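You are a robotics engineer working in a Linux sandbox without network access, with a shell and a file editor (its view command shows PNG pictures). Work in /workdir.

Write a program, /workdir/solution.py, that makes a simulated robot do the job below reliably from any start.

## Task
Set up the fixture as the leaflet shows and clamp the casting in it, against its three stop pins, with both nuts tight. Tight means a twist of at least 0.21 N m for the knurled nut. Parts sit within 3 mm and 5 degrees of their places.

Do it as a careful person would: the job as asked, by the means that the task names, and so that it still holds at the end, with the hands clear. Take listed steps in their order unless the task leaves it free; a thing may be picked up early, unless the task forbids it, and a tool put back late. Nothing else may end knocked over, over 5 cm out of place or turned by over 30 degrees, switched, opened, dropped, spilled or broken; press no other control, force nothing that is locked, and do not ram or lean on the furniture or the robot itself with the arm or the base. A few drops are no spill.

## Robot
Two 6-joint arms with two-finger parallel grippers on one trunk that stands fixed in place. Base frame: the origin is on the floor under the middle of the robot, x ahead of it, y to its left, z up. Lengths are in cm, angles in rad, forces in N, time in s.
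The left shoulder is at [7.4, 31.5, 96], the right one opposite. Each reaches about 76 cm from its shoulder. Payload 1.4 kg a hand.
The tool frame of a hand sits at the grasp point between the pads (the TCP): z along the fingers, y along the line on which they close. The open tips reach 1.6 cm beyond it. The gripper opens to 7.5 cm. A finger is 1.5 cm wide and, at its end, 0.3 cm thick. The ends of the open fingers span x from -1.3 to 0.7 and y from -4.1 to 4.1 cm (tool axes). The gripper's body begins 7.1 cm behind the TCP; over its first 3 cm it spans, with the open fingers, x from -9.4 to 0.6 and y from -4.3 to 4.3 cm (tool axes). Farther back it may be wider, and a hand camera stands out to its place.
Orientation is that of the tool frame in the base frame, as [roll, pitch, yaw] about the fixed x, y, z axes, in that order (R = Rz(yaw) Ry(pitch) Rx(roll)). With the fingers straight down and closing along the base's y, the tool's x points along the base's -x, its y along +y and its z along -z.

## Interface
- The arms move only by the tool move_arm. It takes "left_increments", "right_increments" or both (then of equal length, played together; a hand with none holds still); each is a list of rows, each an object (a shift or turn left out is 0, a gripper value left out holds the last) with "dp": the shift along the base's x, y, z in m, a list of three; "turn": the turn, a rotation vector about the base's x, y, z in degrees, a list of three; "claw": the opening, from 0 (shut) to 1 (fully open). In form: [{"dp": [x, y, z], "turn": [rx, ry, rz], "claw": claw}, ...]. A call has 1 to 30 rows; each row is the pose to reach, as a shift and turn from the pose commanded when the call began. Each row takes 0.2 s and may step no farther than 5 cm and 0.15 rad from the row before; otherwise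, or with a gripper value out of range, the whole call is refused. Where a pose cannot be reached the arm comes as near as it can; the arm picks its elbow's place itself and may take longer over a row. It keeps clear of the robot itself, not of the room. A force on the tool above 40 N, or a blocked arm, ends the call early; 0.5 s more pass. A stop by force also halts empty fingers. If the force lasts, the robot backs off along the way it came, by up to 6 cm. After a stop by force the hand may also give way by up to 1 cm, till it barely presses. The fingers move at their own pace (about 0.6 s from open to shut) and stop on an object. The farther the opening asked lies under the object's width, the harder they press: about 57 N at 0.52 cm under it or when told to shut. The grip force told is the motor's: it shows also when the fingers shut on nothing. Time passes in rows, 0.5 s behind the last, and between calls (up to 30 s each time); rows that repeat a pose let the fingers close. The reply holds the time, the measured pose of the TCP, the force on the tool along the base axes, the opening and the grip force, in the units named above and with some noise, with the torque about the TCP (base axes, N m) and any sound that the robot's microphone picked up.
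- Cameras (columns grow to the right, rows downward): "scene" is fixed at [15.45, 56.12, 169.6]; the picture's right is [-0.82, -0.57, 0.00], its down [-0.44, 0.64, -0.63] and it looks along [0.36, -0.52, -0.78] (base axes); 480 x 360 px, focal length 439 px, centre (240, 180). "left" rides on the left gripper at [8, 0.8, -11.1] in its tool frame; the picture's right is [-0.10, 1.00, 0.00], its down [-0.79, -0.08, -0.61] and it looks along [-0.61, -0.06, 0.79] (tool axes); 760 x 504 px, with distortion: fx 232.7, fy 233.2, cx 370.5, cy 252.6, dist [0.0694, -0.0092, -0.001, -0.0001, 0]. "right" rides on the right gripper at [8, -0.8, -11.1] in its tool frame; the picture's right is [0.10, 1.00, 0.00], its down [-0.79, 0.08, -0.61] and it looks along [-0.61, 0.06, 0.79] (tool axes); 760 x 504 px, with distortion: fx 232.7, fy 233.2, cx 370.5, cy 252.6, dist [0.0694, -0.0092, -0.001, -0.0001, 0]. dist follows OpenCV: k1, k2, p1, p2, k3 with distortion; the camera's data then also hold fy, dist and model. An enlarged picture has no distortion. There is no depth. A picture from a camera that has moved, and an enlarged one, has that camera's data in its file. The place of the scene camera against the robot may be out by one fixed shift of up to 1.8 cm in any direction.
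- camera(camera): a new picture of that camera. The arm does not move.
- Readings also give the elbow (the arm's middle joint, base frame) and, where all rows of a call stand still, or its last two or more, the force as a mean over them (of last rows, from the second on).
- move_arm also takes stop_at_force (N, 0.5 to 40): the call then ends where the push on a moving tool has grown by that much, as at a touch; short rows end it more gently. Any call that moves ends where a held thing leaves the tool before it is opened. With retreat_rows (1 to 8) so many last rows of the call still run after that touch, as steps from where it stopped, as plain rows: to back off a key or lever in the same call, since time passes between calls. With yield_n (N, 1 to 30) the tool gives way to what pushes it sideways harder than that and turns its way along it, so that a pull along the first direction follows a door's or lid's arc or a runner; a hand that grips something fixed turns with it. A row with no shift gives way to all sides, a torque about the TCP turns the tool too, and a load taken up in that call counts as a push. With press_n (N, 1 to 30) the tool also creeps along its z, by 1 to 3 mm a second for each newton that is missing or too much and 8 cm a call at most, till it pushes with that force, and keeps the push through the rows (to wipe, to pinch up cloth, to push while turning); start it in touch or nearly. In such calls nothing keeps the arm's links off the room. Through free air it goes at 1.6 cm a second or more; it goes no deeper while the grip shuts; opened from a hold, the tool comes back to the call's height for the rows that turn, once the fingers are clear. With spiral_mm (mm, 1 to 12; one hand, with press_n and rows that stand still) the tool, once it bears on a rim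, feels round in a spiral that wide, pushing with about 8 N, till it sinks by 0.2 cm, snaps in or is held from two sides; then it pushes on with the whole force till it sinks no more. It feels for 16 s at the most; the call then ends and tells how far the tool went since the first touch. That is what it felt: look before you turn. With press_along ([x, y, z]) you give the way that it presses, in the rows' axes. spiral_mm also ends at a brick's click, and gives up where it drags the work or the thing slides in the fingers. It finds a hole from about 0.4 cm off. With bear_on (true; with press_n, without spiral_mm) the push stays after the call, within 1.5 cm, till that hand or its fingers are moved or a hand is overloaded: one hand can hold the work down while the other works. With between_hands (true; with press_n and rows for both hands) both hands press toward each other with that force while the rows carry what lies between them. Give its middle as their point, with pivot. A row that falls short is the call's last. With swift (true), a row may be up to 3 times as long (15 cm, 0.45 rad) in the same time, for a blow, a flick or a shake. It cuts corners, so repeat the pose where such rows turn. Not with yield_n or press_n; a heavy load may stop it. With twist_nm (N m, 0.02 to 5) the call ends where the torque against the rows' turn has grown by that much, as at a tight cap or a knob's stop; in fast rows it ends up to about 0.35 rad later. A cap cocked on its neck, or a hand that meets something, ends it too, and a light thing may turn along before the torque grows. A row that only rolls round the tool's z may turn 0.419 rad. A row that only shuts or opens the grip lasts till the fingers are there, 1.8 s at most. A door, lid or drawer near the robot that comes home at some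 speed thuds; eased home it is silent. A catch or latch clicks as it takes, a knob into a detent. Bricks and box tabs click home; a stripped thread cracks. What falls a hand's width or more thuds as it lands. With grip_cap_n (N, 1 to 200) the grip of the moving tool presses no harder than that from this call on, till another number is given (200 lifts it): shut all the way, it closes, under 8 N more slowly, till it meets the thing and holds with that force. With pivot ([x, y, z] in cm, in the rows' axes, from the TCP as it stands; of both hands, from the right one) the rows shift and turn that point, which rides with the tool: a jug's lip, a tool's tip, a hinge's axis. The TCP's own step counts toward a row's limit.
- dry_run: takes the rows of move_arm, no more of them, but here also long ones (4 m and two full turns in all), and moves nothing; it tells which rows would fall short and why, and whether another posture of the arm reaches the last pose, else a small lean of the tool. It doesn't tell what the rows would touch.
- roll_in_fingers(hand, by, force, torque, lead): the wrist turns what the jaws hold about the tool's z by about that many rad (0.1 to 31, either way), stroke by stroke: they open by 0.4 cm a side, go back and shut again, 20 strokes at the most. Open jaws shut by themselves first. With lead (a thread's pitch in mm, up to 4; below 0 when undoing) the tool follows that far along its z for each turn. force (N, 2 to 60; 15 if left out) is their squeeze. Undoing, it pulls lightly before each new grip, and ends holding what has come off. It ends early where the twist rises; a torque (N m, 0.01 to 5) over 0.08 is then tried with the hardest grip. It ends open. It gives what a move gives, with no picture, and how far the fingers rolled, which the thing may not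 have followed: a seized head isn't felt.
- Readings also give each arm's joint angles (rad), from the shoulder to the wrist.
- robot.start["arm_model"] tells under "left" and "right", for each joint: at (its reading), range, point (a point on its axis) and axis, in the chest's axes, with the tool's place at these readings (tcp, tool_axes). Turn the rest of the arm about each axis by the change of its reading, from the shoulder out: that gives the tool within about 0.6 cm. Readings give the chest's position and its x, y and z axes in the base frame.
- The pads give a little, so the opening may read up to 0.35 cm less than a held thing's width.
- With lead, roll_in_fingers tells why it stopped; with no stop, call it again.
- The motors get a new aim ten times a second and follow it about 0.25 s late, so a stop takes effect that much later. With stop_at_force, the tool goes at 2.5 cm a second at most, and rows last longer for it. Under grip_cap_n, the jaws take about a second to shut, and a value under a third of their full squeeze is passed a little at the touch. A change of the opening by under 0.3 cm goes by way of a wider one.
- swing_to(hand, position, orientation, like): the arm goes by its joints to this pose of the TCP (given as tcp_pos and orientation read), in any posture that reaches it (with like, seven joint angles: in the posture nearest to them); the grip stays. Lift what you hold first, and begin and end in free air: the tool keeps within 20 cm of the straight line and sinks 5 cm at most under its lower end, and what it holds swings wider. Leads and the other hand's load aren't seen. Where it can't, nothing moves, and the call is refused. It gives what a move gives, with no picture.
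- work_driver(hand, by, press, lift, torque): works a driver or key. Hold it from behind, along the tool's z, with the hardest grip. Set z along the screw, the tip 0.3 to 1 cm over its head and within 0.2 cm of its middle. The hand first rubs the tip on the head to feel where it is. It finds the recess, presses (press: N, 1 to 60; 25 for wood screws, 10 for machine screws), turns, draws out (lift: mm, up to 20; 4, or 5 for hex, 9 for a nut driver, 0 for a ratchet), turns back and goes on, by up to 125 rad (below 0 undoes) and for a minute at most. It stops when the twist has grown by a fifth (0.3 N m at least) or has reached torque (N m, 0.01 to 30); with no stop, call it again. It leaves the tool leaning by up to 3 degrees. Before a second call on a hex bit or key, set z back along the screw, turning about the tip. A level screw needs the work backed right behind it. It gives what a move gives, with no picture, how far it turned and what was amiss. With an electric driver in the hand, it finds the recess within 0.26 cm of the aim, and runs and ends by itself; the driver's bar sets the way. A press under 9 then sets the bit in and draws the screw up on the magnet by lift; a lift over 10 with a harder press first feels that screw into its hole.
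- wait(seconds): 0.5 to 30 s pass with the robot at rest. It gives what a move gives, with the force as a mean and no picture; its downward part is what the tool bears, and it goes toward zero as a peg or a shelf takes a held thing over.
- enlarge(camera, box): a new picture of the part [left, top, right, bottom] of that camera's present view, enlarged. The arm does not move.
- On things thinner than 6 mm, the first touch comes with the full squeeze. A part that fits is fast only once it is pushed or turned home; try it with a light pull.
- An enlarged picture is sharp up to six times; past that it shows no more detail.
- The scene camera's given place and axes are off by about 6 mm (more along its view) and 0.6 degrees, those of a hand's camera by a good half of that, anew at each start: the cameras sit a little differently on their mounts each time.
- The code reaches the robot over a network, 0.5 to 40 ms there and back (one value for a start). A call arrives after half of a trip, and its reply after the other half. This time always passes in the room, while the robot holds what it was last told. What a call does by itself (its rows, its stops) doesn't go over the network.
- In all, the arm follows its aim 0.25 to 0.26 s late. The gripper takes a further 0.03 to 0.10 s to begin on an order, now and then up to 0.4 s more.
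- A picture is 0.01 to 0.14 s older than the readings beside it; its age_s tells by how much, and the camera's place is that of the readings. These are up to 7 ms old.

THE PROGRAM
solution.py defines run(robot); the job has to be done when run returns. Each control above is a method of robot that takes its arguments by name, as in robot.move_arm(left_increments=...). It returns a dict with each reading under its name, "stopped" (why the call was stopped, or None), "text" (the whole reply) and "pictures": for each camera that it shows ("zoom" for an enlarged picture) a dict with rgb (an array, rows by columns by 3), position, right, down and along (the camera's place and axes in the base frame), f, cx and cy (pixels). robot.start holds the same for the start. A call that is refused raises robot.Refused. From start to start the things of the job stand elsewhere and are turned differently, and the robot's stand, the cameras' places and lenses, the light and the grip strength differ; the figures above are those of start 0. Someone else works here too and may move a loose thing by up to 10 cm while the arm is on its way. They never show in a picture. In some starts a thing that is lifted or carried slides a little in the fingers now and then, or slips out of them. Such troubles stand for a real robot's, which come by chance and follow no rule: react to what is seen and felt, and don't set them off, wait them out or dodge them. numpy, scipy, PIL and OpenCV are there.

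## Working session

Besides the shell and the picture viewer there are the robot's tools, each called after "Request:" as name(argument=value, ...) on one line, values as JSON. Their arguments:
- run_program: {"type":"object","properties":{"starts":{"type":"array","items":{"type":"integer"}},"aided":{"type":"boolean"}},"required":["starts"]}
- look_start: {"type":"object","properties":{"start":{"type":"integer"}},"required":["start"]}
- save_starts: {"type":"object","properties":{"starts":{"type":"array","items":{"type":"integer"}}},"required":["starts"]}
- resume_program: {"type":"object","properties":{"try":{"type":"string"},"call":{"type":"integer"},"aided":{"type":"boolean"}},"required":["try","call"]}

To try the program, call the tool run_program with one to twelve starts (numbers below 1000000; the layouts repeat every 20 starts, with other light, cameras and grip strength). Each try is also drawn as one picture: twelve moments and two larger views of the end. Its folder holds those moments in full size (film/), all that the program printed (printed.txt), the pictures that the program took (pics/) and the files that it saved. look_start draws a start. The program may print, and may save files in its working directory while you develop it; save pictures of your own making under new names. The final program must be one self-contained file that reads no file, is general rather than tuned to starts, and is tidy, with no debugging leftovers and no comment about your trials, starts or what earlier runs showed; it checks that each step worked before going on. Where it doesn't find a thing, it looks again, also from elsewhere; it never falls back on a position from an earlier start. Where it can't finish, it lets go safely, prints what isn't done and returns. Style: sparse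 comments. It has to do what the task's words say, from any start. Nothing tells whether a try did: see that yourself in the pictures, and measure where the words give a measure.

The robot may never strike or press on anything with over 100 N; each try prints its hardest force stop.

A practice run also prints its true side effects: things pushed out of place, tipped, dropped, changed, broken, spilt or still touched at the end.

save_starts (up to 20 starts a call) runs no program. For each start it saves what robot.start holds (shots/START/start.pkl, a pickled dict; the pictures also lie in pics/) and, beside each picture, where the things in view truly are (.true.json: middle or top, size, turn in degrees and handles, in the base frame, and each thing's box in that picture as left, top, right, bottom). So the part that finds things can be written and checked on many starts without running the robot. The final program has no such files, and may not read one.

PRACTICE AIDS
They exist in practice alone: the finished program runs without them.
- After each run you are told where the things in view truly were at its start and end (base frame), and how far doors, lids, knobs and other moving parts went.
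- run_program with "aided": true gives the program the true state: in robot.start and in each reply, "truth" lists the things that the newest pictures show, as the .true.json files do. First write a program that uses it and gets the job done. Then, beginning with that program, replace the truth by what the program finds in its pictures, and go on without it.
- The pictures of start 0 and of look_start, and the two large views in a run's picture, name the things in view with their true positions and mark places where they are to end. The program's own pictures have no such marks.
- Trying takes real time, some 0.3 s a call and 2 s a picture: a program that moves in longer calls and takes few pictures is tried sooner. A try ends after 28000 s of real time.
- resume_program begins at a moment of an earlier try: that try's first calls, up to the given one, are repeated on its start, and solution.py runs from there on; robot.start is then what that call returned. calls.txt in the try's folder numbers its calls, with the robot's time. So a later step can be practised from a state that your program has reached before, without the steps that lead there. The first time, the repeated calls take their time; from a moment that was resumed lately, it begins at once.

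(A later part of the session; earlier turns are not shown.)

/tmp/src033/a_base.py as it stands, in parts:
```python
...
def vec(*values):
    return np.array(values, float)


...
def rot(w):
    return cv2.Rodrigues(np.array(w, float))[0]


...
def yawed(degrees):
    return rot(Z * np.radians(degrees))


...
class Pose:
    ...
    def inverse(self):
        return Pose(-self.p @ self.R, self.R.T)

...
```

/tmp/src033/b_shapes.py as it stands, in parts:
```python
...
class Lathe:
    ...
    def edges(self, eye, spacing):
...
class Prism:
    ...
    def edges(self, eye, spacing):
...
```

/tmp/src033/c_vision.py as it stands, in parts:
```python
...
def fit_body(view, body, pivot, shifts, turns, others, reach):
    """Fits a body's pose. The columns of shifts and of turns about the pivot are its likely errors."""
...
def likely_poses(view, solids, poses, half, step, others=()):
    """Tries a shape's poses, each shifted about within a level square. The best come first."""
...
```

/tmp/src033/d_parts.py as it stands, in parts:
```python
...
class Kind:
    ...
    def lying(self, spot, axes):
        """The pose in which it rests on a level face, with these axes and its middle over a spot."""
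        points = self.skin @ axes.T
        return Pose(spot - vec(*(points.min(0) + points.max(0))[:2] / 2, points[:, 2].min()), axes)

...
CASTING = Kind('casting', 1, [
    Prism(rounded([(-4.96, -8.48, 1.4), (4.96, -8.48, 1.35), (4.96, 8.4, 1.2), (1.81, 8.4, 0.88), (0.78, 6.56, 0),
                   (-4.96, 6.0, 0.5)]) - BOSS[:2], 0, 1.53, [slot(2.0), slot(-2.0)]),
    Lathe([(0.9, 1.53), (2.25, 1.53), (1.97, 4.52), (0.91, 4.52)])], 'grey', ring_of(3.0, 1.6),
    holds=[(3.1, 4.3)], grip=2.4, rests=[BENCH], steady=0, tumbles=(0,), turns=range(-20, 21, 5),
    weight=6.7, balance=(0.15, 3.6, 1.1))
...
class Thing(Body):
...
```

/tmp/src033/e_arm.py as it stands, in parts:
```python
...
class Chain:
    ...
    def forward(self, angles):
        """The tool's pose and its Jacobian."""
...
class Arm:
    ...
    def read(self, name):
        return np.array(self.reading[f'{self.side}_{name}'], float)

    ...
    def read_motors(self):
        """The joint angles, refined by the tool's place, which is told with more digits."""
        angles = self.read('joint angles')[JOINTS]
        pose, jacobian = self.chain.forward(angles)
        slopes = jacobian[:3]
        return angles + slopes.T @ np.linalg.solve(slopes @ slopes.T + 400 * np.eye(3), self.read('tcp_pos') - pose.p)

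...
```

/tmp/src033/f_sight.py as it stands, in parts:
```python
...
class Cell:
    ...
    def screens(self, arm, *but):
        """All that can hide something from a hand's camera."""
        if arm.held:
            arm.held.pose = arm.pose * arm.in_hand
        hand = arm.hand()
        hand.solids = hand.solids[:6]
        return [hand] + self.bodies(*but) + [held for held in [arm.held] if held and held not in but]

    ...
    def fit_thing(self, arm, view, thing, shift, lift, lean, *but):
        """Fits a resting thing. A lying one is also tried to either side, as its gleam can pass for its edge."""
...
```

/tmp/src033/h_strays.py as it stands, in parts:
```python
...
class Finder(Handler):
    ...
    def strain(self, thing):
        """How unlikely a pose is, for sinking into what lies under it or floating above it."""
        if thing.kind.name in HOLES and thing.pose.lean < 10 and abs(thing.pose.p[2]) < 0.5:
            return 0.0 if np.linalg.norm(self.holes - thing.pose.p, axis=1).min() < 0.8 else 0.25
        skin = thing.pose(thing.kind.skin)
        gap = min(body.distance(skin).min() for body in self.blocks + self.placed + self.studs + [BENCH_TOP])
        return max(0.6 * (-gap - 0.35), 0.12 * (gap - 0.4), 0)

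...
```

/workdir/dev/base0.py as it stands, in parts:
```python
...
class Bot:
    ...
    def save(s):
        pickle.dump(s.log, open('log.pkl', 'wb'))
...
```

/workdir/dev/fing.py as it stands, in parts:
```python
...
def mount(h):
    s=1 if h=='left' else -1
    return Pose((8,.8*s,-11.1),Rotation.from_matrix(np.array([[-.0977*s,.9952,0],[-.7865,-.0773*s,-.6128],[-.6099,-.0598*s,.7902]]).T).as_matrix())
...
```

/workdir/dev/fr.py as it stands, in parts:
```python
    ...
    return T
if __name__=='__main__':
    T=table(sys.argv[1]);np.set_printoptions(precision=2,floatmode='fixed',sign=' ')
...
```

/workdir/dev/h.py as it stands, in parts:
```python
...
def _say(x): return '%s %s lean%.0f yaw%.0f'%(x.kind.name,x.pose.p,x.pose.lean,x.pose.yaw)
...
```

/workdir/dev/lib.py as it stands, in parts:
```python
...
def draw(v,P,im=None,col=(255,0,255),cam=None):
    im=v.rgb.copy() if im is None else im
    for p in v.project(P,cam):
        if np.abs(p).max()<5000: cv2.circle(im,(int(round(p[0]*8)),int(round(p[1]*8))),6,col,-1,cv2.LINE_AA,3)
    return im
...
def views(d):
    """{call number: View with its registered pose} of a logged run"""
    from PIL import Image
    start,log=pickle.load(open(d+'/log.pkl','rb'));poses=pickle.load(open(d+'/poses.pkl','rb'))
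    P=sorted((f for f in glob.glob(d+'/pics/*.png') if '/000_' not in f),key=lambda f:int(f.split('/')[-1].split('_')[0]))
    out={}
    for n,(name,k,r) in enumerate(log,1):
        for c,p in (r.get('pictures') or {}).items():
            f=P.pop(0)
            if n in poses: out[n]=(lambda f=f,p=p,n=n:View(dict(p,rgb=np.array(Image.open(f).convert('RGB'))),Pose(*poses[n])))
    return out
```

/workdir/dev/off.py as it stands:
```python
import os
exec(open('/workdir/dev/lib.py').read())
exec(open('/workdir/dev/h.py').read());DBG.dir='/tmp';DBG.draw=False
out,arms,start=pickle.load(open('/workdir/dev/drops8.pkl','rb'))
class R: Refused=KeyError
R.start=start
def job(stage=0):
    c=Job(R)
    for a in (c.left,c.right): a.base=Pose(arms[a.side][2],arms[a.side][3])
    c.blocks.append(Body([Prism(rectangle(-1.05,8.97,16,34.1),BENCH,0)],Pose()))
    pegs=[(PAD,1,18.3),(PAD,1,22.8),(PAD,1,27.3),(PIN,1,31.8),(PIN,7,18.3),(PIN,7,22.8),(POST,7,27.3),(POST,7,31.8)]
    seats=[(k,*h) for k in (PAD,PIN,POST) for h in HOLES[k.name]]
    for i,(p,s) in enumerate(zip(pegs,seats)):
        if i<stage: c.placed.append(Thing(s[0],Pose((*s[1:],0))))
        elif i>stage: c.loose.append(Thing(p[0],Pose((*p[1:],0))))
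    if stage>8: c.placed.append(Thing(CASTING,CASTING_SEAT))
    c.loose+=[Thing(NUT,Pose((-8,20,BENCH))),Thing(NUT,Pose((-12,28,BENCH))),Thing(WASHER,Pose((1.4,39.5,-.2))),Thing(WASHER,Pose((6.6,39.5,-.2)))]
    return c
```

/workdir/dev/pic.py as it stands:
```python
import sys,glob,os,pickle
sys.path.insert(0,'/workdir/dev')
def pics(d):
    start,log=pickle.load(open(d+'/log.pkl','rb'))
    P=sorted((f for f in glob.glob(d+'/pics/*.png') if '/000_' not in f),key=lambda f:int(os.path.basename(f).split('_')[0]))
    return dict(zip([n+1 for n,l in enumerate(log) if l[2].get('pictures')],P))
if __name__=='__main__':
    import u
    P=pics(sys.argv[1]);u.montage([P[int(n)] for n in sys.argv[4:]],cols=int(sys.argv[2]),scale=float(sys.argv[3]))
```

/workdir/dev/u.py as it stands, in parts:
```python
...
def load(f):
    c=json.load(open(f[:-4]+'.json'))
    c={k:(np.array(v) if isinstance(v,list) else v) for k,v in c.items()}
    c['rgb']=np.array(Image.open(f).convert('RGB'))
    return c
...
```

```bash
cd /workdir; for s in 8 7; do echo == $s; grep -E "STEP|WITHDRAW|HUNT|EXAMINE|MOVE|STOPPED|TEXT|DROP|NOVEL|INSPECT" runs/033_start$s/dbg.txt | cut -c1-200 | head -42; grep -A40 DROP runs/033_start$s/dbg.txt | grep -E "sight|reg" | cut -c1-250; done
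```

```text
== 8
000 STEP finding the parts on the right 0.0 0.11
011 STEP finding the parts on the left 16.8 23.71
022 STEP rest pad 1 47.6 58.94
059 INSPECT rest pad 0.78* 0.53 0.28 [-0.03  0.01 -0.02 -0.07  0.02 -0.00]
059 STEP rest pad 2 94.3 126.12
091 INSPECT rest pad 0.75 0.75* 0.25 [-0.02  0.03 -0.01  0.21  0.50 -0.00]
091 STEP rest pad 3 141.9 192.18
147 INSPECT rest pad 0.76 0.84* 0.25 [-0.06  0.03 -0.02  0.19 -0.34 -0.00]
147 STEP stop pin 1 220.1 293.31
189 INSPECT stop pin 0.89* 0.58 0.50 [ 0.04 -0.01  0.00  0.03 -0.06 -0.00]
189 STEP stop pin 2 276.8 371.64
215 INSPECT stop pin 0.80* 0.49 0.38 [ 0.03 -0.01 -0.00 -0.08 -0.49 -0.00]
215 STEP stop pin 3 317.0 424.35
255 INSPECT stop pin 0.88* 0.56 0.48 [ 0.02 -0.03 -0.01 -0.13 -0.19 -0.00]
255 STEP heel post 1 374.4 504.75
281 INSPECT heel post 0.78* 0.49 0.40 [-0.04  0.00 -0.01  0.16  0.17  0.00]
281 STEP heel post 2 419.3 563.75
312 INSPECT heel post 0.75* 0.66 0.48 [-0.01  0.00 -0.02  0.09  0.91 -0.00]
312 STEP casting 472.7 629.13
326 DROP casting [ -0.41 -21.28   9.87]
328 WITHDRAW the casting has slipped in the fingers 499.1 655.58
330 HUNT casting
335 NOVEL 9.16 [314, 315, 316] [ -5.50 -14.25  -1.40] [ -3.62 -27.69  -0.08] [ -6.25 -10.50   0.60] [ 1.00 -9.50  0.60] [  3.25 -17.00  -1.40] [  4.00 -27.75  -1.40]
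340 EXAMINE casting [ -5.50 -14.25  -1.40] False 
345 EXAMINE casting [ -3.62 -27.69  -0.08] False 
350 EXAMINE casting [ -6.25 -10.50   0.60] False 
355 EXAMINE casting [ 1.00 -9.50  0.60] False 
360 EXAMINE casting [  3.25 -17.00  -1.40] False 
365 EXAMINE casting [  4.00 -27.75  -1.40] False 
404 WITHDRAW no casting is found 760.4 1052.28
405 HUNT casting
410 NOVEL 10.15 [314, 315, 316] [ -5.25 -14.25  -1.40] [ -3.62 -27.69  -0.08] [ 1.25 -9.50  0.60] [  3.50 -17.00  -1.40] [  4.00 -27.75  -1.40] [-18.00 -14.75  -1.40]
415 EXAMINE casting [ -5.25 -14.25  -1.40] False 
420 EXAMINE casting [ -3.62 -27.69  -0.08] False 
425 EXAMINE casting [ 1.25 -9.50  0.60] False 
430 EXAMINE casting [  3.50 -17.00  -1.40] False 
435 EXAMINE casting [  4.00 -27.75  -1.40] False 
440 EXAMINE casting [-18.00 -14.75  -1.40] False 
479 WITHDRAW no casting is found 1051.7 1478.06
480 HUNT casting
485 NOVEL 10.17 [314, 315, 316] [ -5.25 -14.25  -1.40] [ -3.62 -27.69  -0.08] [ 1.00 -9.50  0.60] [  3.25 -17.00  -1.40] [-18.00 -11.25  -1.40] [-18.00 -19.50  -1.40]
490 EXAMINE casting [ -5.25 -14.25  -1.40] False 
331  reg l True 0.82/773 [-0.08  0.00  0.06 -0.50 -0.20  0.31]
332  reg r True 0.70/757 [-0.04 -0.17 -0.21  0.05 -0.24 -0.01]
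337  reg r True 0.59/411 [-0.06  0.09 -0.10 -0.36 -0.05 -0.02]
338  sight [ -5.50 -14.25  -1.40] 6.23 m0.50 casting [ -2.64 -20.12  -0.28] lean2 yaw-19; m0.42 casting [ -2.70 -20.06  -0.27] lean2 yaw1; m0.39 casting [ -2.88 -19.06  -0.01] lean1 yaw1; m0.39 casting [ -3.21 -19.08   0.12] lean2 yaw-24
340  sight [ -5.50 -14.25  -1.40] 5.72 m0.64 casting [ -3.14 -14.53   0.08] lean1 yaw-6; m0.61 casting [-1.77 -1.40 -0.15] lean0 yaw174; m0.59 casting [-2.30 -1.08  0.08] lean0 yaw180; m0.56 casting [ -2.45 -17.92  -0.15] lean2 yaw-1
342  reg r True 0.69/542 [ 0.01  0.10  0.14  0.43  0.06  0.08]
343  sight [ -3.62 -27.69  -0.08] 2.87 m0.37 casting [ -0.93 -20.09  -1.96] lean1 yaw-121; m0.36 casting [ -1.13 -20.60  -2.12] lean2 yaw-151; m0.32 casting [ -1.59 -20.50  -1.91] lean2 yaw-161; m0.32 casting [ -1.19 -20.62  -2.22] lean2 yaw-138
345  sight [ -3.62 -27.69  -0.08] 3.15 m0.51 casting [ -1.81 -22.42  -2.02] lean0 yaw168; m0.49 casting [ -1.93 -21.66  -2.00] lean0 yaw-178; m0.47 casting [ -2.04 -21.24  -1.83] lean1 yaw-175; m0.46 casting [ -0.40 -31.95  -2.04] lean1 yaw13
347  reg r True 0.69/623 [ 0.04 -0.19 -0.10 -0.52 -0.11 -0.06]
348  sight [ -6.25 -10.50   0.60] 5.02 m0.52 casting [ -3.03 -19.33   0.08] lean1 yaw-11; m0.46 casting [ -2.92 -19.86  -0.04] lean3 yaw-18; m0.26 casting [ -3.39 -19.27   0.05] lean3 yaw-1; m0.19 casting [ -3.11 -18.94  -0.15] lean4 yaw-6
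350  sight [ -6.25 -10.50   0.60] 6.86 m0.61 casting [-1.86 -1.10 -0.05] lean1 yaw175; m0.60 casting [ -2.42 -17.64  -0.17] lean2 yaw1; m0.59 casting [ -0.48 -12.19   0.06] lean1 yaw1; m0.55 casting [ -3.12 -14.50   0.12] lean1 yaw-7
352  reg r True 0.68/534 [ 0.04 -0.05  0.03 -0.06 -0.06  0.06]
353  sight [ 1.00 -9.50  0.60] 5.42 m0.46 casting [  5.48 -14.91  -0.29] lean2 yaw-16; m0.42 casting [  7.57 -14.66  -1.87] lean2 yaw-16; m0.29 casting [  7.09 -14.88  -1.92] lean2 yaw-23; m0.20 casting [  7.56 -11.17  -2.01] lean1 yaw168
355  sight [ 1.00 -9.50  0.60] 4.77 m0.61 casting [ 0.68 -7.09 -1.79] lean0 yaw-96; m0.61 casting [ -2.43 -18.04  -0.23] lean2 yaw1; m0.61 casting [ -3.09 -14.64  -0.01] lean0 yaw-6; m0.61 casting [-1.52 -0.73 -0.02] lean3 yaw173
357  reg r True 0.68/560 [-0.02  0.13  0.04  0.26  0.05  0.09]
358  sight [  3.25 -17.00  -1.40] 5.48 m0.34 casting [  4.68 -16.78   0.38] lean1 yaw-18; m0.33 casting [  6.63 -16.45  -1.80] lean2 yaw-20; m0.20 casting [ -1.66 -18.82  -1.99] lean2 yaw0
360  sight [  3.25 -17.00  -1.40] 5.83 m0.61 casting [ -3.03 -14.37   0.14] lean1 yaw-5; m0.61 casting [ -2.56 -17.84  -0.05] lean1 yaw0; m0.59 casting [ -2.65 -16.33  -0.07] lean1 yaw-1; m0.48 casting [ 8.64 -4.93 -0.02] lean2 yaw161
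362  reg r True 0.65/447 [-0.04  0.04 -0.01  0.21  0.09 -0.02]
== 7
000 STEP finding the parts on the right 0.0 0.14
011 STEP finding the parts on the left 18.1 24.58
022 STEP rest pad 1 48.5 59.91
049 INSPECT rest pad 0.79* 0.40 0.31 [-0.03  0.01 -0.02  0.12 -0.13 -0.00]
049 STEP rest pad 2 83.9 112.51
105 INSPECT rest pad 0.76* 0.45 0.21 [-0.02  0.02 -0.02 -0.03 -0.05  0.00]
105 STEP rest pad 3 157.3 215.23
146 INSPECT rest pad 0.73* 0.72 0.24 [ 0.01  0.02 -0.07  1.02  0.22 -0.00]
146 STEP stop pin 1 216.4 295.72
180 INSPECT stop pin 0.88* 0.61 0.53 [ 0.04 -0.01  0.00  0.16  0.06 -0.00]
180 STEP stop pin 2 264.3 364.17
211 INSPECT stop pin 0.84* 0.61 0.52 [ 0.06 -0.02 -0.02 -0.09 -0.30 -0.00]
211 STEP stop pin 3 308.8 424.38
252 INSPECT stop pin 0.88* 0.62 0.58 [-0.00  0.00  0.04 -0.20 -0.25 -0.00]
252 STEP heel post 1 366.0 498.62
278 INSPECT heel post 0.71* 0.49 0.45 [-0.04 -0.03 -0.01 -0.24  0.00 -0.00]
278 STEP heel post 2 412.6 559.17
304 INSPECT heel post 0.81* 0.57 0.44 [-0.07  0.03  0.03  0.11  0.34 -0.00]
304 STEP casting 456.6 618.47
317 DROP casting [-0.98 -4.33  8.42]
319 WITHDRAW the casting has slipped in the fingers 483.3 647.08
321 HUNT casting
326 NOVEL 10.27 [306, 307, 308] [-3.25 -3.75  0.60] [  2.97 -25.88  -0.05] [ -3.75 -22.50  -1.40] [ 0.50 39.25 -1.40] [-9.00 18.75 -1.40] [15.75 33.50 -1.40]
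331 EXAMINE casting [-3.25 -3.75  0.60] True casting [-1.37 -3.40  0.16] lean1 yaw-8
340 EXAMINE casting [-1.73 -2.76  2.53] True casting [-1.46 -3.53  0.27] lean1 yaw-8
349 EXAMINE casting [-1.71 -2.80  2.45] True casting [-1.46 -3.51  0.27] lean1 yaw-8
349 MOVE right casting [-1.46 -3.51  0.27] lean1 yaw-8 1.7 grasp 0.45 h-8 t55 l0 o5.3 at3.1 len0 -> [ -8.00 -30.00  -2.00] h0 t55 l0 => lean 1 dir 180 yaw 0
359 EXAMINE casting [-1.15 -1.09  2.17] True casting [-1.33 -3.35  0.10] lean1 yaw-8
369 EXAMINE casting [-1.02 -0.91  2.00] True casting [-1.40 -3.44  0.19] lean1 yaw-8
382 EXAMINE casting [-1.08 -1.01  2.09] True casting [-1.43 -3.49  0.22] lean1 yaw-8
382 MOVE right casting [-1.43 -3.49  0.22] lean1 yaw-8 1.87 grasp 0.24 h-8 t55 l0 o5.3 at3.1 len0 -> [ -8.00 -30.00  -2.00] h0 t55 l0 => lean 1 dir 180 yaw -0
395 EXAMINE casting [-1.11 -1.06  2.12] True casting [-1.47 -3.55  0.28] lean1 yaw-8
408 EXAMINE casting [-1.16 -1.12  2.18] False 
408 HUNT casting
414 NOVEL 13.96 [306, 307, 308] [-3.25 -3.75  0.60] [  2.97 -25.88  -0.05] [ -3.75 -20.50  -1.40] [ 0.00 39.00 -1.40] [  3.00 -33.25  -1.40] [-8.50 24.00 -1.40]
425 EXAMINE casting [-3.25 -3.75  0.60] False 
430 EXAMINE casting [  2.97 -25.88  -0.05] False 
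435 EXAMINE casting [ -3.75 -20.50  -1.40] False 
440 EXAMINE casting [ 0.00 39.00 -1.40] False 
445 EXAMINE casting [  3.00 -33.25  -1.40] False 
450 EXAMINE casting [-8.50 24.00 -1.40] False 
473 EXAMINE casting [-2.07 -2.47  3.19] False 
322  reg l True 0.68/589 [-0.04  0.09  0.03 -0.38 -0.28  0.14]
323  reg r True 0.77/791 [-0.08 -0.08 -0.14  0.01 -0.07 -0.01]
328  reg r True 0.73/706 [-0.00 -0.04 -0.21 -0.28 -0.04 -0.00]
329  sight [-3.25 -3.75  0.60] 2.9 m0.89 casting [-2.17 -4.92  0.93] lean2 yaw-12; m0.84 casting [-2.10 -4.67  0.40] lean1 yaw-8; m0.56 casting [-1.21 -4.32  0.23] lean1 yaw12; m0.50 casting [-1.61 -4.71  0.39] lean1 yaw17
331  sight [-3.25 -3.75  0.60] 2.99 m1.39 casting [-1.37 -3.40  0.16] lean1 yaw-8; m1.11 casting [-1.39 -3.27  0.02] lean1 yaw-2; m0.96 casting [-1.32 -3.26  0.07] lean1 yaw-16; m0.86 casting [-1.18 -3.12 -0.09] lean1 yaw174
337  reg r True 0.75/743 [-0.01 -0.02 -0.02 -0.07 -0.02 -0.08]
338  sight [-1.73 -2.76  2.53] 3.68 m1.02 casting [-1.96 -4.84  0.83] lean2 yaw-8; m0.73 casting [-1.99 -4.85  0.57] lean2 yaw-2; m0.69 casting [-2.03 -4.88  0.63] lean2 yaw-1; m0.61 casting [-1.42 -4.41  0.19] lean1 yaw155
340  sight [-1.73 -2.76  2.53] 2.5 m1.35 casting [-1.46 -3.53  0.27] lean1 yaw-8; m1.11 casting [-1.33 -3.34  0.15] lean2 yaw-10; m1.05 casting [-1.47 -3.44  0.12] lean2 yaw-2; m0.94 casting [-1.25 -3.17  0.02] lean1 yaw-16
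346  reg r True 0.74/739 [-0.01  0.01 -0.02  0.03  0.08  0.02]
347  sight [-1.71 -2.80  2.45] 2.91 m0.72 casting [-1.96 -4.75  0.40] lean1 yaw-6; m0.68 casting [-1.99 -4.86  0.60] lean2 yaw-2; m0.67 casting [-2.40 -4.90  0.03] lean1 yaw-8; m0.60 casting [-1.44 -4.43  0.23] lean1 yaw156
349  sight [-1.71 -2.80  2.45] 3.63 m1.27 casting [-1.46 -3.51  0.27] lean1 yaw-8; m1.07 casting [-1.34 -3.34  0.16] lean2 yaw-10; m0.99 casting [-1.49 -3.40  0.12] lean1 yaw-2; m0.88 casting [-1.37 -3.16 -0.01] lean1 yaw5
353  reg r True 0.75/754 [-0.03 -0.02  0.02  0.02  0.04 -0.01]
354  sight [-1.15 -1.09  2.17] 4.34 m0.92 casting [-2.05 -4.87  0.89] lean2 yaw-8; m0.52 casting [-1.47 -4.61  0.12] lean1 yaw-2; m0.46 casting [-2.01 -4.93  0.54] lean2 yaw4; m0.46 casting [-2.68 -4.62  0.22] lean2 yaw-12
```

View /workdir/runs/033_start8/film.png

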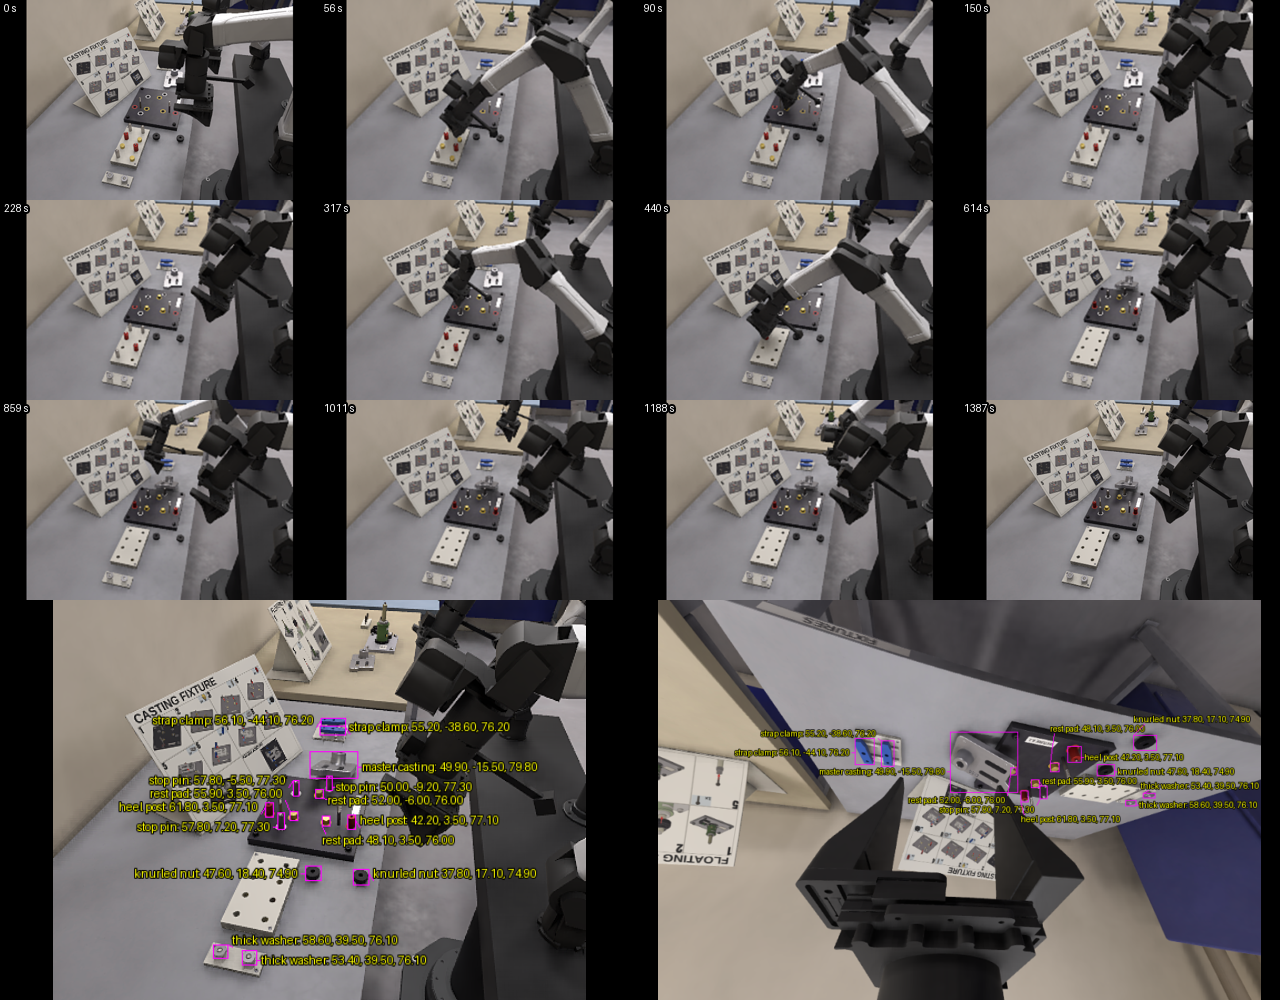

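```bash
cd /workdir; python3 dev/pic.py runs/033_start8 3 0.66 338 340 343 348 350 353 && cp /tmp/m.png /tmp/m1.png; python3 dev/pic.py runs/033_start7 3 0.66 329 331 338 && python3 -c "
from PIL import Image
a,b=Image.open('/tmp/m1.png'),Image.open('/tmp/m.png');c=Image.new('RGB',(a.width,a.height+b.height));c.paste(a,(0,0));c.paste(b,(0,a.height));c.save('/tmp/m.png')"; sed -n '/^331/,/^341/p' runs/033_start7/dbg.txt | cut -c1-220; grep -B12 -A3 -i "left the tool\|slip\|leaves" runs/021_start2/dbg.txt | cut -c1-200 | head -50
```

```text
331  sight [-3.25 -3.75  0.60] 2.99 m1.39 casting [-1.37 -3.40  0.16] lean1 yaw-8; m1.11 casting [-1.39 -3.27  0.02] lean1 yaw-2; m0.96 casting [-1.32 -3.26  0.07] lean1 yaw-16; m0.86 casting [-1.18 -3.12 -0.09] lean1 ya
331 EXAMINE casting [-3.25 -3.75  0.60] True casting [-1.37 -3.40  0.16] lean1 yaw-8
331 PLAN casting [-1.37 -3.40  0.16] [-0.54 -4.38  1.38] h-8 t20 o6.3 m0.68 h0 t20 o6.3 m0.71 0.44
332   travel r [ 0.09  0.06  0.14  0.19 -0.24 -0.04] elb 0.89 fr [-0.08  0.29 -0.08  0.21 -0.11 -0.02] [ 0.23  0.78  0.42  0.30  0.38  0.30]
333  again casting True 0.39 0.42* 0.39 [-0.79 -1.86  0.59 -2.39  2.34 -1.13]
335  again casting False 0.38 [ 0.00  0.00  0.00  0.00  0.00  0.00]
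336   travel r [ 0.05 -0.03 -0.21 -0.16 -0.13 -0.01] elb 0.88 fr [-0.08  0.19 -0.04  0.15 -0.11 -0.02] [ 0.23  0.73  0.43  0.32  0.38  0.30]
337  reg r True 0.75/743 [-0.01 -0.02 -0.02 -0.07 -0.02 -0.08]
338  sight [-1.73 -2.76  2.53] 3.68 m1.02 casting [-1.96 -4.84  0.83] lean2 yaw-8; m0.73 casting [-1.99 -4.85  0.57] lean2 yaw-2; m0.69 casting [-2.03 -4.88  0.63] lean2 yaw-1; m0.61 casting [-1.42 -4.41  0.19] lean1 yaw
339   travel r [-0.07  0.10 -0.13  0.27  0.57 -0.07] elb 2.03 fr [-0.07  0.35 -0.04  0.18 -0.22  0.09] [ 0.23  0.65  0.43  0.31  0.35  0.24]
340  sight [-1.73 -2.76  2.53] 2.5 m1.35 casting [-1.46 -3.53  0.27] lean1 yaw-8; m1.11 casting [-1.33 -3.34  0.15] lean2 yaw-10; m1.05 casting [-1.47 -3.44  0.12] lean2 yaw-2; m0.94 casting [-1.25 -3.17  0.02] lean1 yaw
340 EXAMINE casting [-1.73 -2.76  2.53] True casting [-1.46 -3.53  0.27] lean1 yaw-8
340 PLAN casting [-1.46 -3.53  0.27] [-0.54 -4.38  1.38] h-8 t20 o6.3 m0.69 h0 t20 o6.3 m0.71 0.27
341   travel r [ 0.09 -0.04  0.00 -0.16 -0.31  0.02] elb 0.9 fr [-0.07  0.32 -0.02  0.13 -0.12  0.05] [ 0.23  0.63  0.44  0.33  0.38  0.22]
125   grip 3.4 3.37 0.0 [ 0.02  0.03  0.02  0.03 -0.09  0.08]
126   go [ 0.04 -0.02 -0.06  0.09  0.14 -0.00] F [-1.20  1.20 -1.70]
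127  reg l True 1.0 189 [-0.02 -0.01 -0.02 -0.01  0.04 -0.06]
127 INSPECT stop pin True 0.93* 0.63 0.59 [ 0.03 -0.01  0.01  0.11  0.07 -0.00]
127 PLAN stop pin [ 6.81 18.26 -0.00] [ 5.79  7.20  0.00] h-12 t29 o3.4 m0.80 h-8 t29 o2.6 m0.75 2.3
128   travel l [-0.13 -0.06 -0.04 -0.29 -0.01 -0.28] elb 1.16 fr [-0.01 -0.48  0.20 -0.20  0.17  0.01] [ 0.19  0.84  0.58  0.56  0.31  0.35]
129  again stop pin True 0.89* 0.48 0.31 [-0.03  0.02 -0.24  0.21  0.03  0.00]
131  again stop pin True 0.79* [-0.06 -0.01  0.03  0.02  0.68 -0.00]
132   nudge [-0.16 -0.07 -0.82] -> [-0.12 -0.08 -0.12] [-0.30 -0.10 -0.30]
133   nudge [-0.12 -0.08 -0.12] -> [-0.12  0.01 -0.07] [-0.00 -0.10 -0.10]
134   grip 0 1.27 54.7 [ 0.05 -0.01  0.01 -0.05 -0.19 -0.00]
135   go [ 0.17 -0.04  0.10 -0.10 -0.38 -0.00] F [-0.60 -1.60 -2.30]
136 STOPPED stopped in row 8 (left hand): the held thing left the tool; the commanded pose is now the measured one
```

View /tmp/m.png

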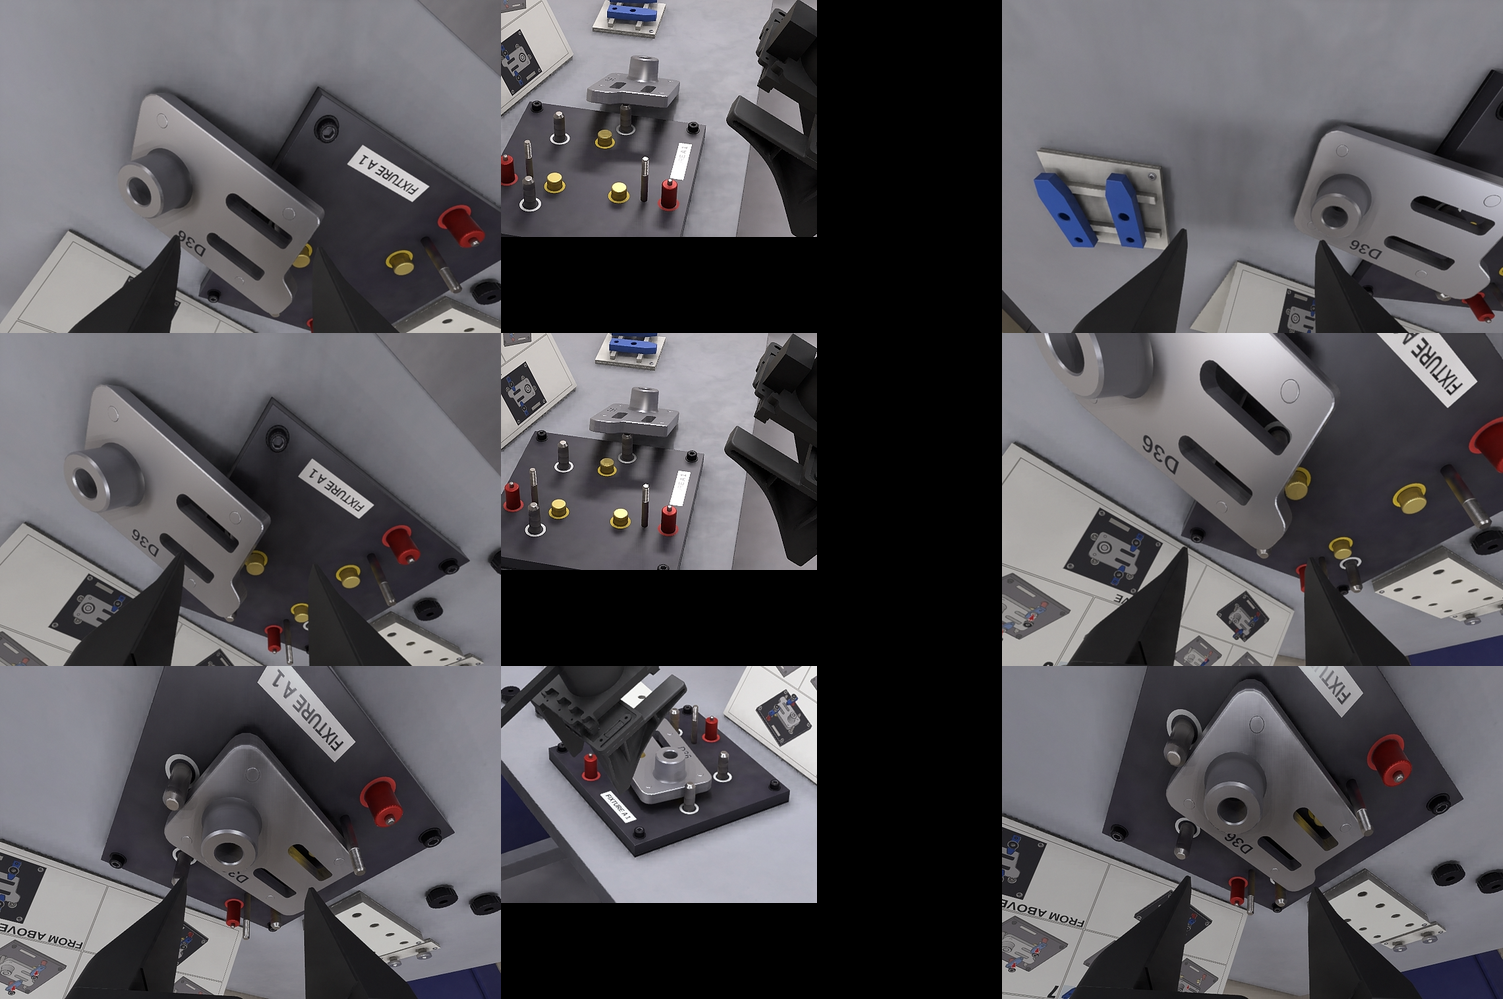

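```bash
cd /workdir; cat > /tmp/t2.py <<'E'
exec(open('/workdir/dev/off.py').read())
def setup(d,n):
    start,log=pickle.load(open(d+'/log.pkl','rb'));R.start=start;c=job(8)
    V=views(d);v=V[n]();arm=c.right;arm.reading=log[n-2][2];arm.motors=arm.read_motors()
    if log[n-1][1]['camera']!='scene':
        arm.base=(v.pose*arm.mount.inverse())*arm.chain.forward(arm.angles)[0].inverse()
    return c,arm,v
def leaning(c,arm,view,spot,half):
    found=[];t=time.time()
    for level in (-2,0.7):
        poses=[CASTING.lying(vec(*spot[:2],level),rot(np.radians([a,b,0]))@yawed(y)) for a in range(-24,37,12) for b in range(-24,25,12) for y in range(-16,17,8)]
        P=likely_poses(view,CASTING.solids,poses,half,0.4)
        for pose in P[:5]:
            th=Thing(CASTING,pose);s=c.screens(arm)
            f=fit_body(view,th,th.middle,np.diag([1.5,1.5,2]),0.15*np.eye(3),s,0.9)
            th.pose=f.pose;f=c.fit_thing(arm,view,th,.6,.6,.06);th.pose=f.pose
            found.append((f.support,th))
    print(time.time()-t)
    return sorted(found,key=lambda e:-e[0])
if __name__=='__main__':
  ims=[]
  for d,n,spot in [('033_start8',338,vec(-5.5,-14.25,0)),('033_start8',340,vec(-5.5,-14.25,0)),('033_start8',348,vec(-6.25,-10.5,0)),('033_start8',343,vec(-3.6,-27.7,0)),('033_start7',329,vec(-3.25,-3.75,0)),('033_start7',331,vec(-3.25,-3.75,0))]:
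    c,arm,v=setup('/workdir/runs/'+d,n);r=leaning(c,arm,v,spot,8.5)
    print(n,*['\n  %.2f %s mid %s st %.2f'%(m,_say(t),t.middle,c.strain(t)) for m,t in r[:5]])
    t=r[0][1];ims.append(cv2.resize(draw(v,t.pose(t.edges(v.pose.p,.15)[0])),(570,378)))
  cv2.imwrite('/tmp/m.png',np.vstack([np.hstack(ims[:3]),np.hstack(ims[3:])])[...,::-1])
E
python3 /tmp/t2.py
```

```text
Traceback (most recent call last):
  File "/tmp/t2.py", line 23, in <module>
    c,arm,v=setup('/workdir/runs/'+d,n);r=leaning(c,arm,v,spot,8.5)
            ~~~~~^^^^^^^^^^^^^^^^^^^^^^
  File "/tmp/t2.py", line 4, in setup
    V=views(d);v=V[n]();arm=c.right;arm.reading=log[n-2][2];arm.motors=arm.read_motors()
                                                                       ~~~~~~~~~~~~~~~^^
  File "/workdir/src/e_arm.py", line 108, in read_motors
    angles = self.read('joint angles')[JOINTS]
             ~~~~~~~~~^^^^^^^^^^^^^^^^
  File "/workdir/src/e_arm.py", line 97, in read
    return np.array(self.reading[f'{self.side}_{name}'], float)
                    ~~~~~~~~~~~~^^^^^^^^^^^^^^^^^^^^^^^
KeyError: 'right_joint angles'
```

```bash
cd /workdir; sed -i "s/arm.reading=log\[n-2\]\[2\]/arm.reading=[l[2] for l in log[:n] if l[0]=='move_arm'][-1]/" /tmp/t2.py; python3 /tmp/t2.py
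```

```text
9.634067296981812
338 
  0.85 casting [ -2.12 -18.86  -0.51] lean26 yaw0 mid [ -2.15 -17.50   2.27] st 0.00 
  0.85 casting [ -2.12 -18.86  -0.51] lean26 yaw0 mid [ -2.15 -17.50   2.28] st 0.00 
  0.85 casting [ -2.12 -18.86  -0.51] lean26 yaw0 mid [ -2.14 -17.50   2.27] st 0.00 
  0.85 casting [ -2.12 -18.86  -0.51] lean26 yaw0 mid [ -2.14 -17.50   2.27] st 0.00 
  0.85 casting [ -2.12 -18.86  -0.51] lean26 yaw0 mid [ -2.14 -17.50   2.27] st 0.00
9.208358764648438
340 
  0.88 casting [ -2.08 -19.31  -0.69] lean25 yaw-0 mid [ -2.07 -17.89   2.07] st 0.00 
  0.86 casting [ -2.20 -18.49  -0.15] lean25 yaw0 mid [ -2.20 -17.09   2.62] st 0.00 
  0.65 casting [-3.45 -9.82  0.95] lean44 yaw20 mid [-2.98 -9.10  3.94] st 0.38 
  0.48 casting [ -1.78 -20.95   3.95] lean50 yaw-6 mid [ -3.42 -19.99   6.39] st 0.16 
  0.47 casting [ -3.21 -10.77  -0.44] lean26 yaw5 mid [-3.04 -9.35  2.31] st 0.32
8.560587882995605
348 
  0.85 casting [ -2.14 -18.91  -0.46] lean26 yaw0 mid [ -2.16 -17.54   2.32] st 0.00 
  0.84 casting [ -2.14 -18.91  -0.46] lean26 yaw0 mid [ -2.16 -17.54   2.32] st 0.00 
  0.84 casting [ -2.14 -18.91  -0.46] lean26 yaw0 mid [ -2.16 -17.54   2.32] st 0.00 
  0.84 casting [ -2.14 -18.91  -0.46] lean26 yaw0 mid [ -2.16 -17.54   2.32] st 0.00 
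  0.84 casting [ -2.14 -18.91  -0.46] lean26 yaw0 mid [ -2.16 -17.54   2.32] st 0.00
6.148955583572388
343 
  0.22 casting [  1.81 -30.22   1.87] lean30 yaw-18 mid [  3.48 -28.33   3.68] st 0.11
11.769715547561646
329 
  0.87 casting [-2.36 -4.86  1.41] lean0 yaw-8 mid [-2.03 -2.44  3.32] st 0.00 
  0.87 casting [-2.36 -4.86  1.41] lean0 yaw-8 mid [-2.03 -2.44  3.32] st 0.00 
  0.87 casting [-2.36 -4.86  1.41] lean0 yaw-8 mid [-2.03 -2.44  3.32] st 0.00 
  0.87 casting [-2.36 -4.86  1.41] lean0 yaw-8 mid [-2.03 -2.44  3.32] st 0.00 
  0.50 casting [-2.33 -5.09  0.73] lean9 yaw-10 mid [-1.76 -2.47  2.29] st 0.38
7.50089168548584
331 
  0.89 casting [-1.16 -3.11 -0.11] lean1 yaw-8 mid [-0.85 -0.67  1.78] st 0.00 
  0.89 casting [-2.01 -4.32  0.95] lean0 yaw-8 mid [-1.68 -1.90  2.86] st 0.00 
  0.89 casting [-2.01 -4.33  0.96] lean0 yaw-8 mid [-1.69 -1.91  2.87] st 0.00 
  0.89 casting [-1.09 -3.01 -0.20] lean1 yaw-8 mid [-0.78 -0.57  1.69] st 0.00 
  0.89 casting [-1.16 -3.12 -0.10] lean1 yaw-8 mid [-0.85 -0.68  1.79] st 0.00
```

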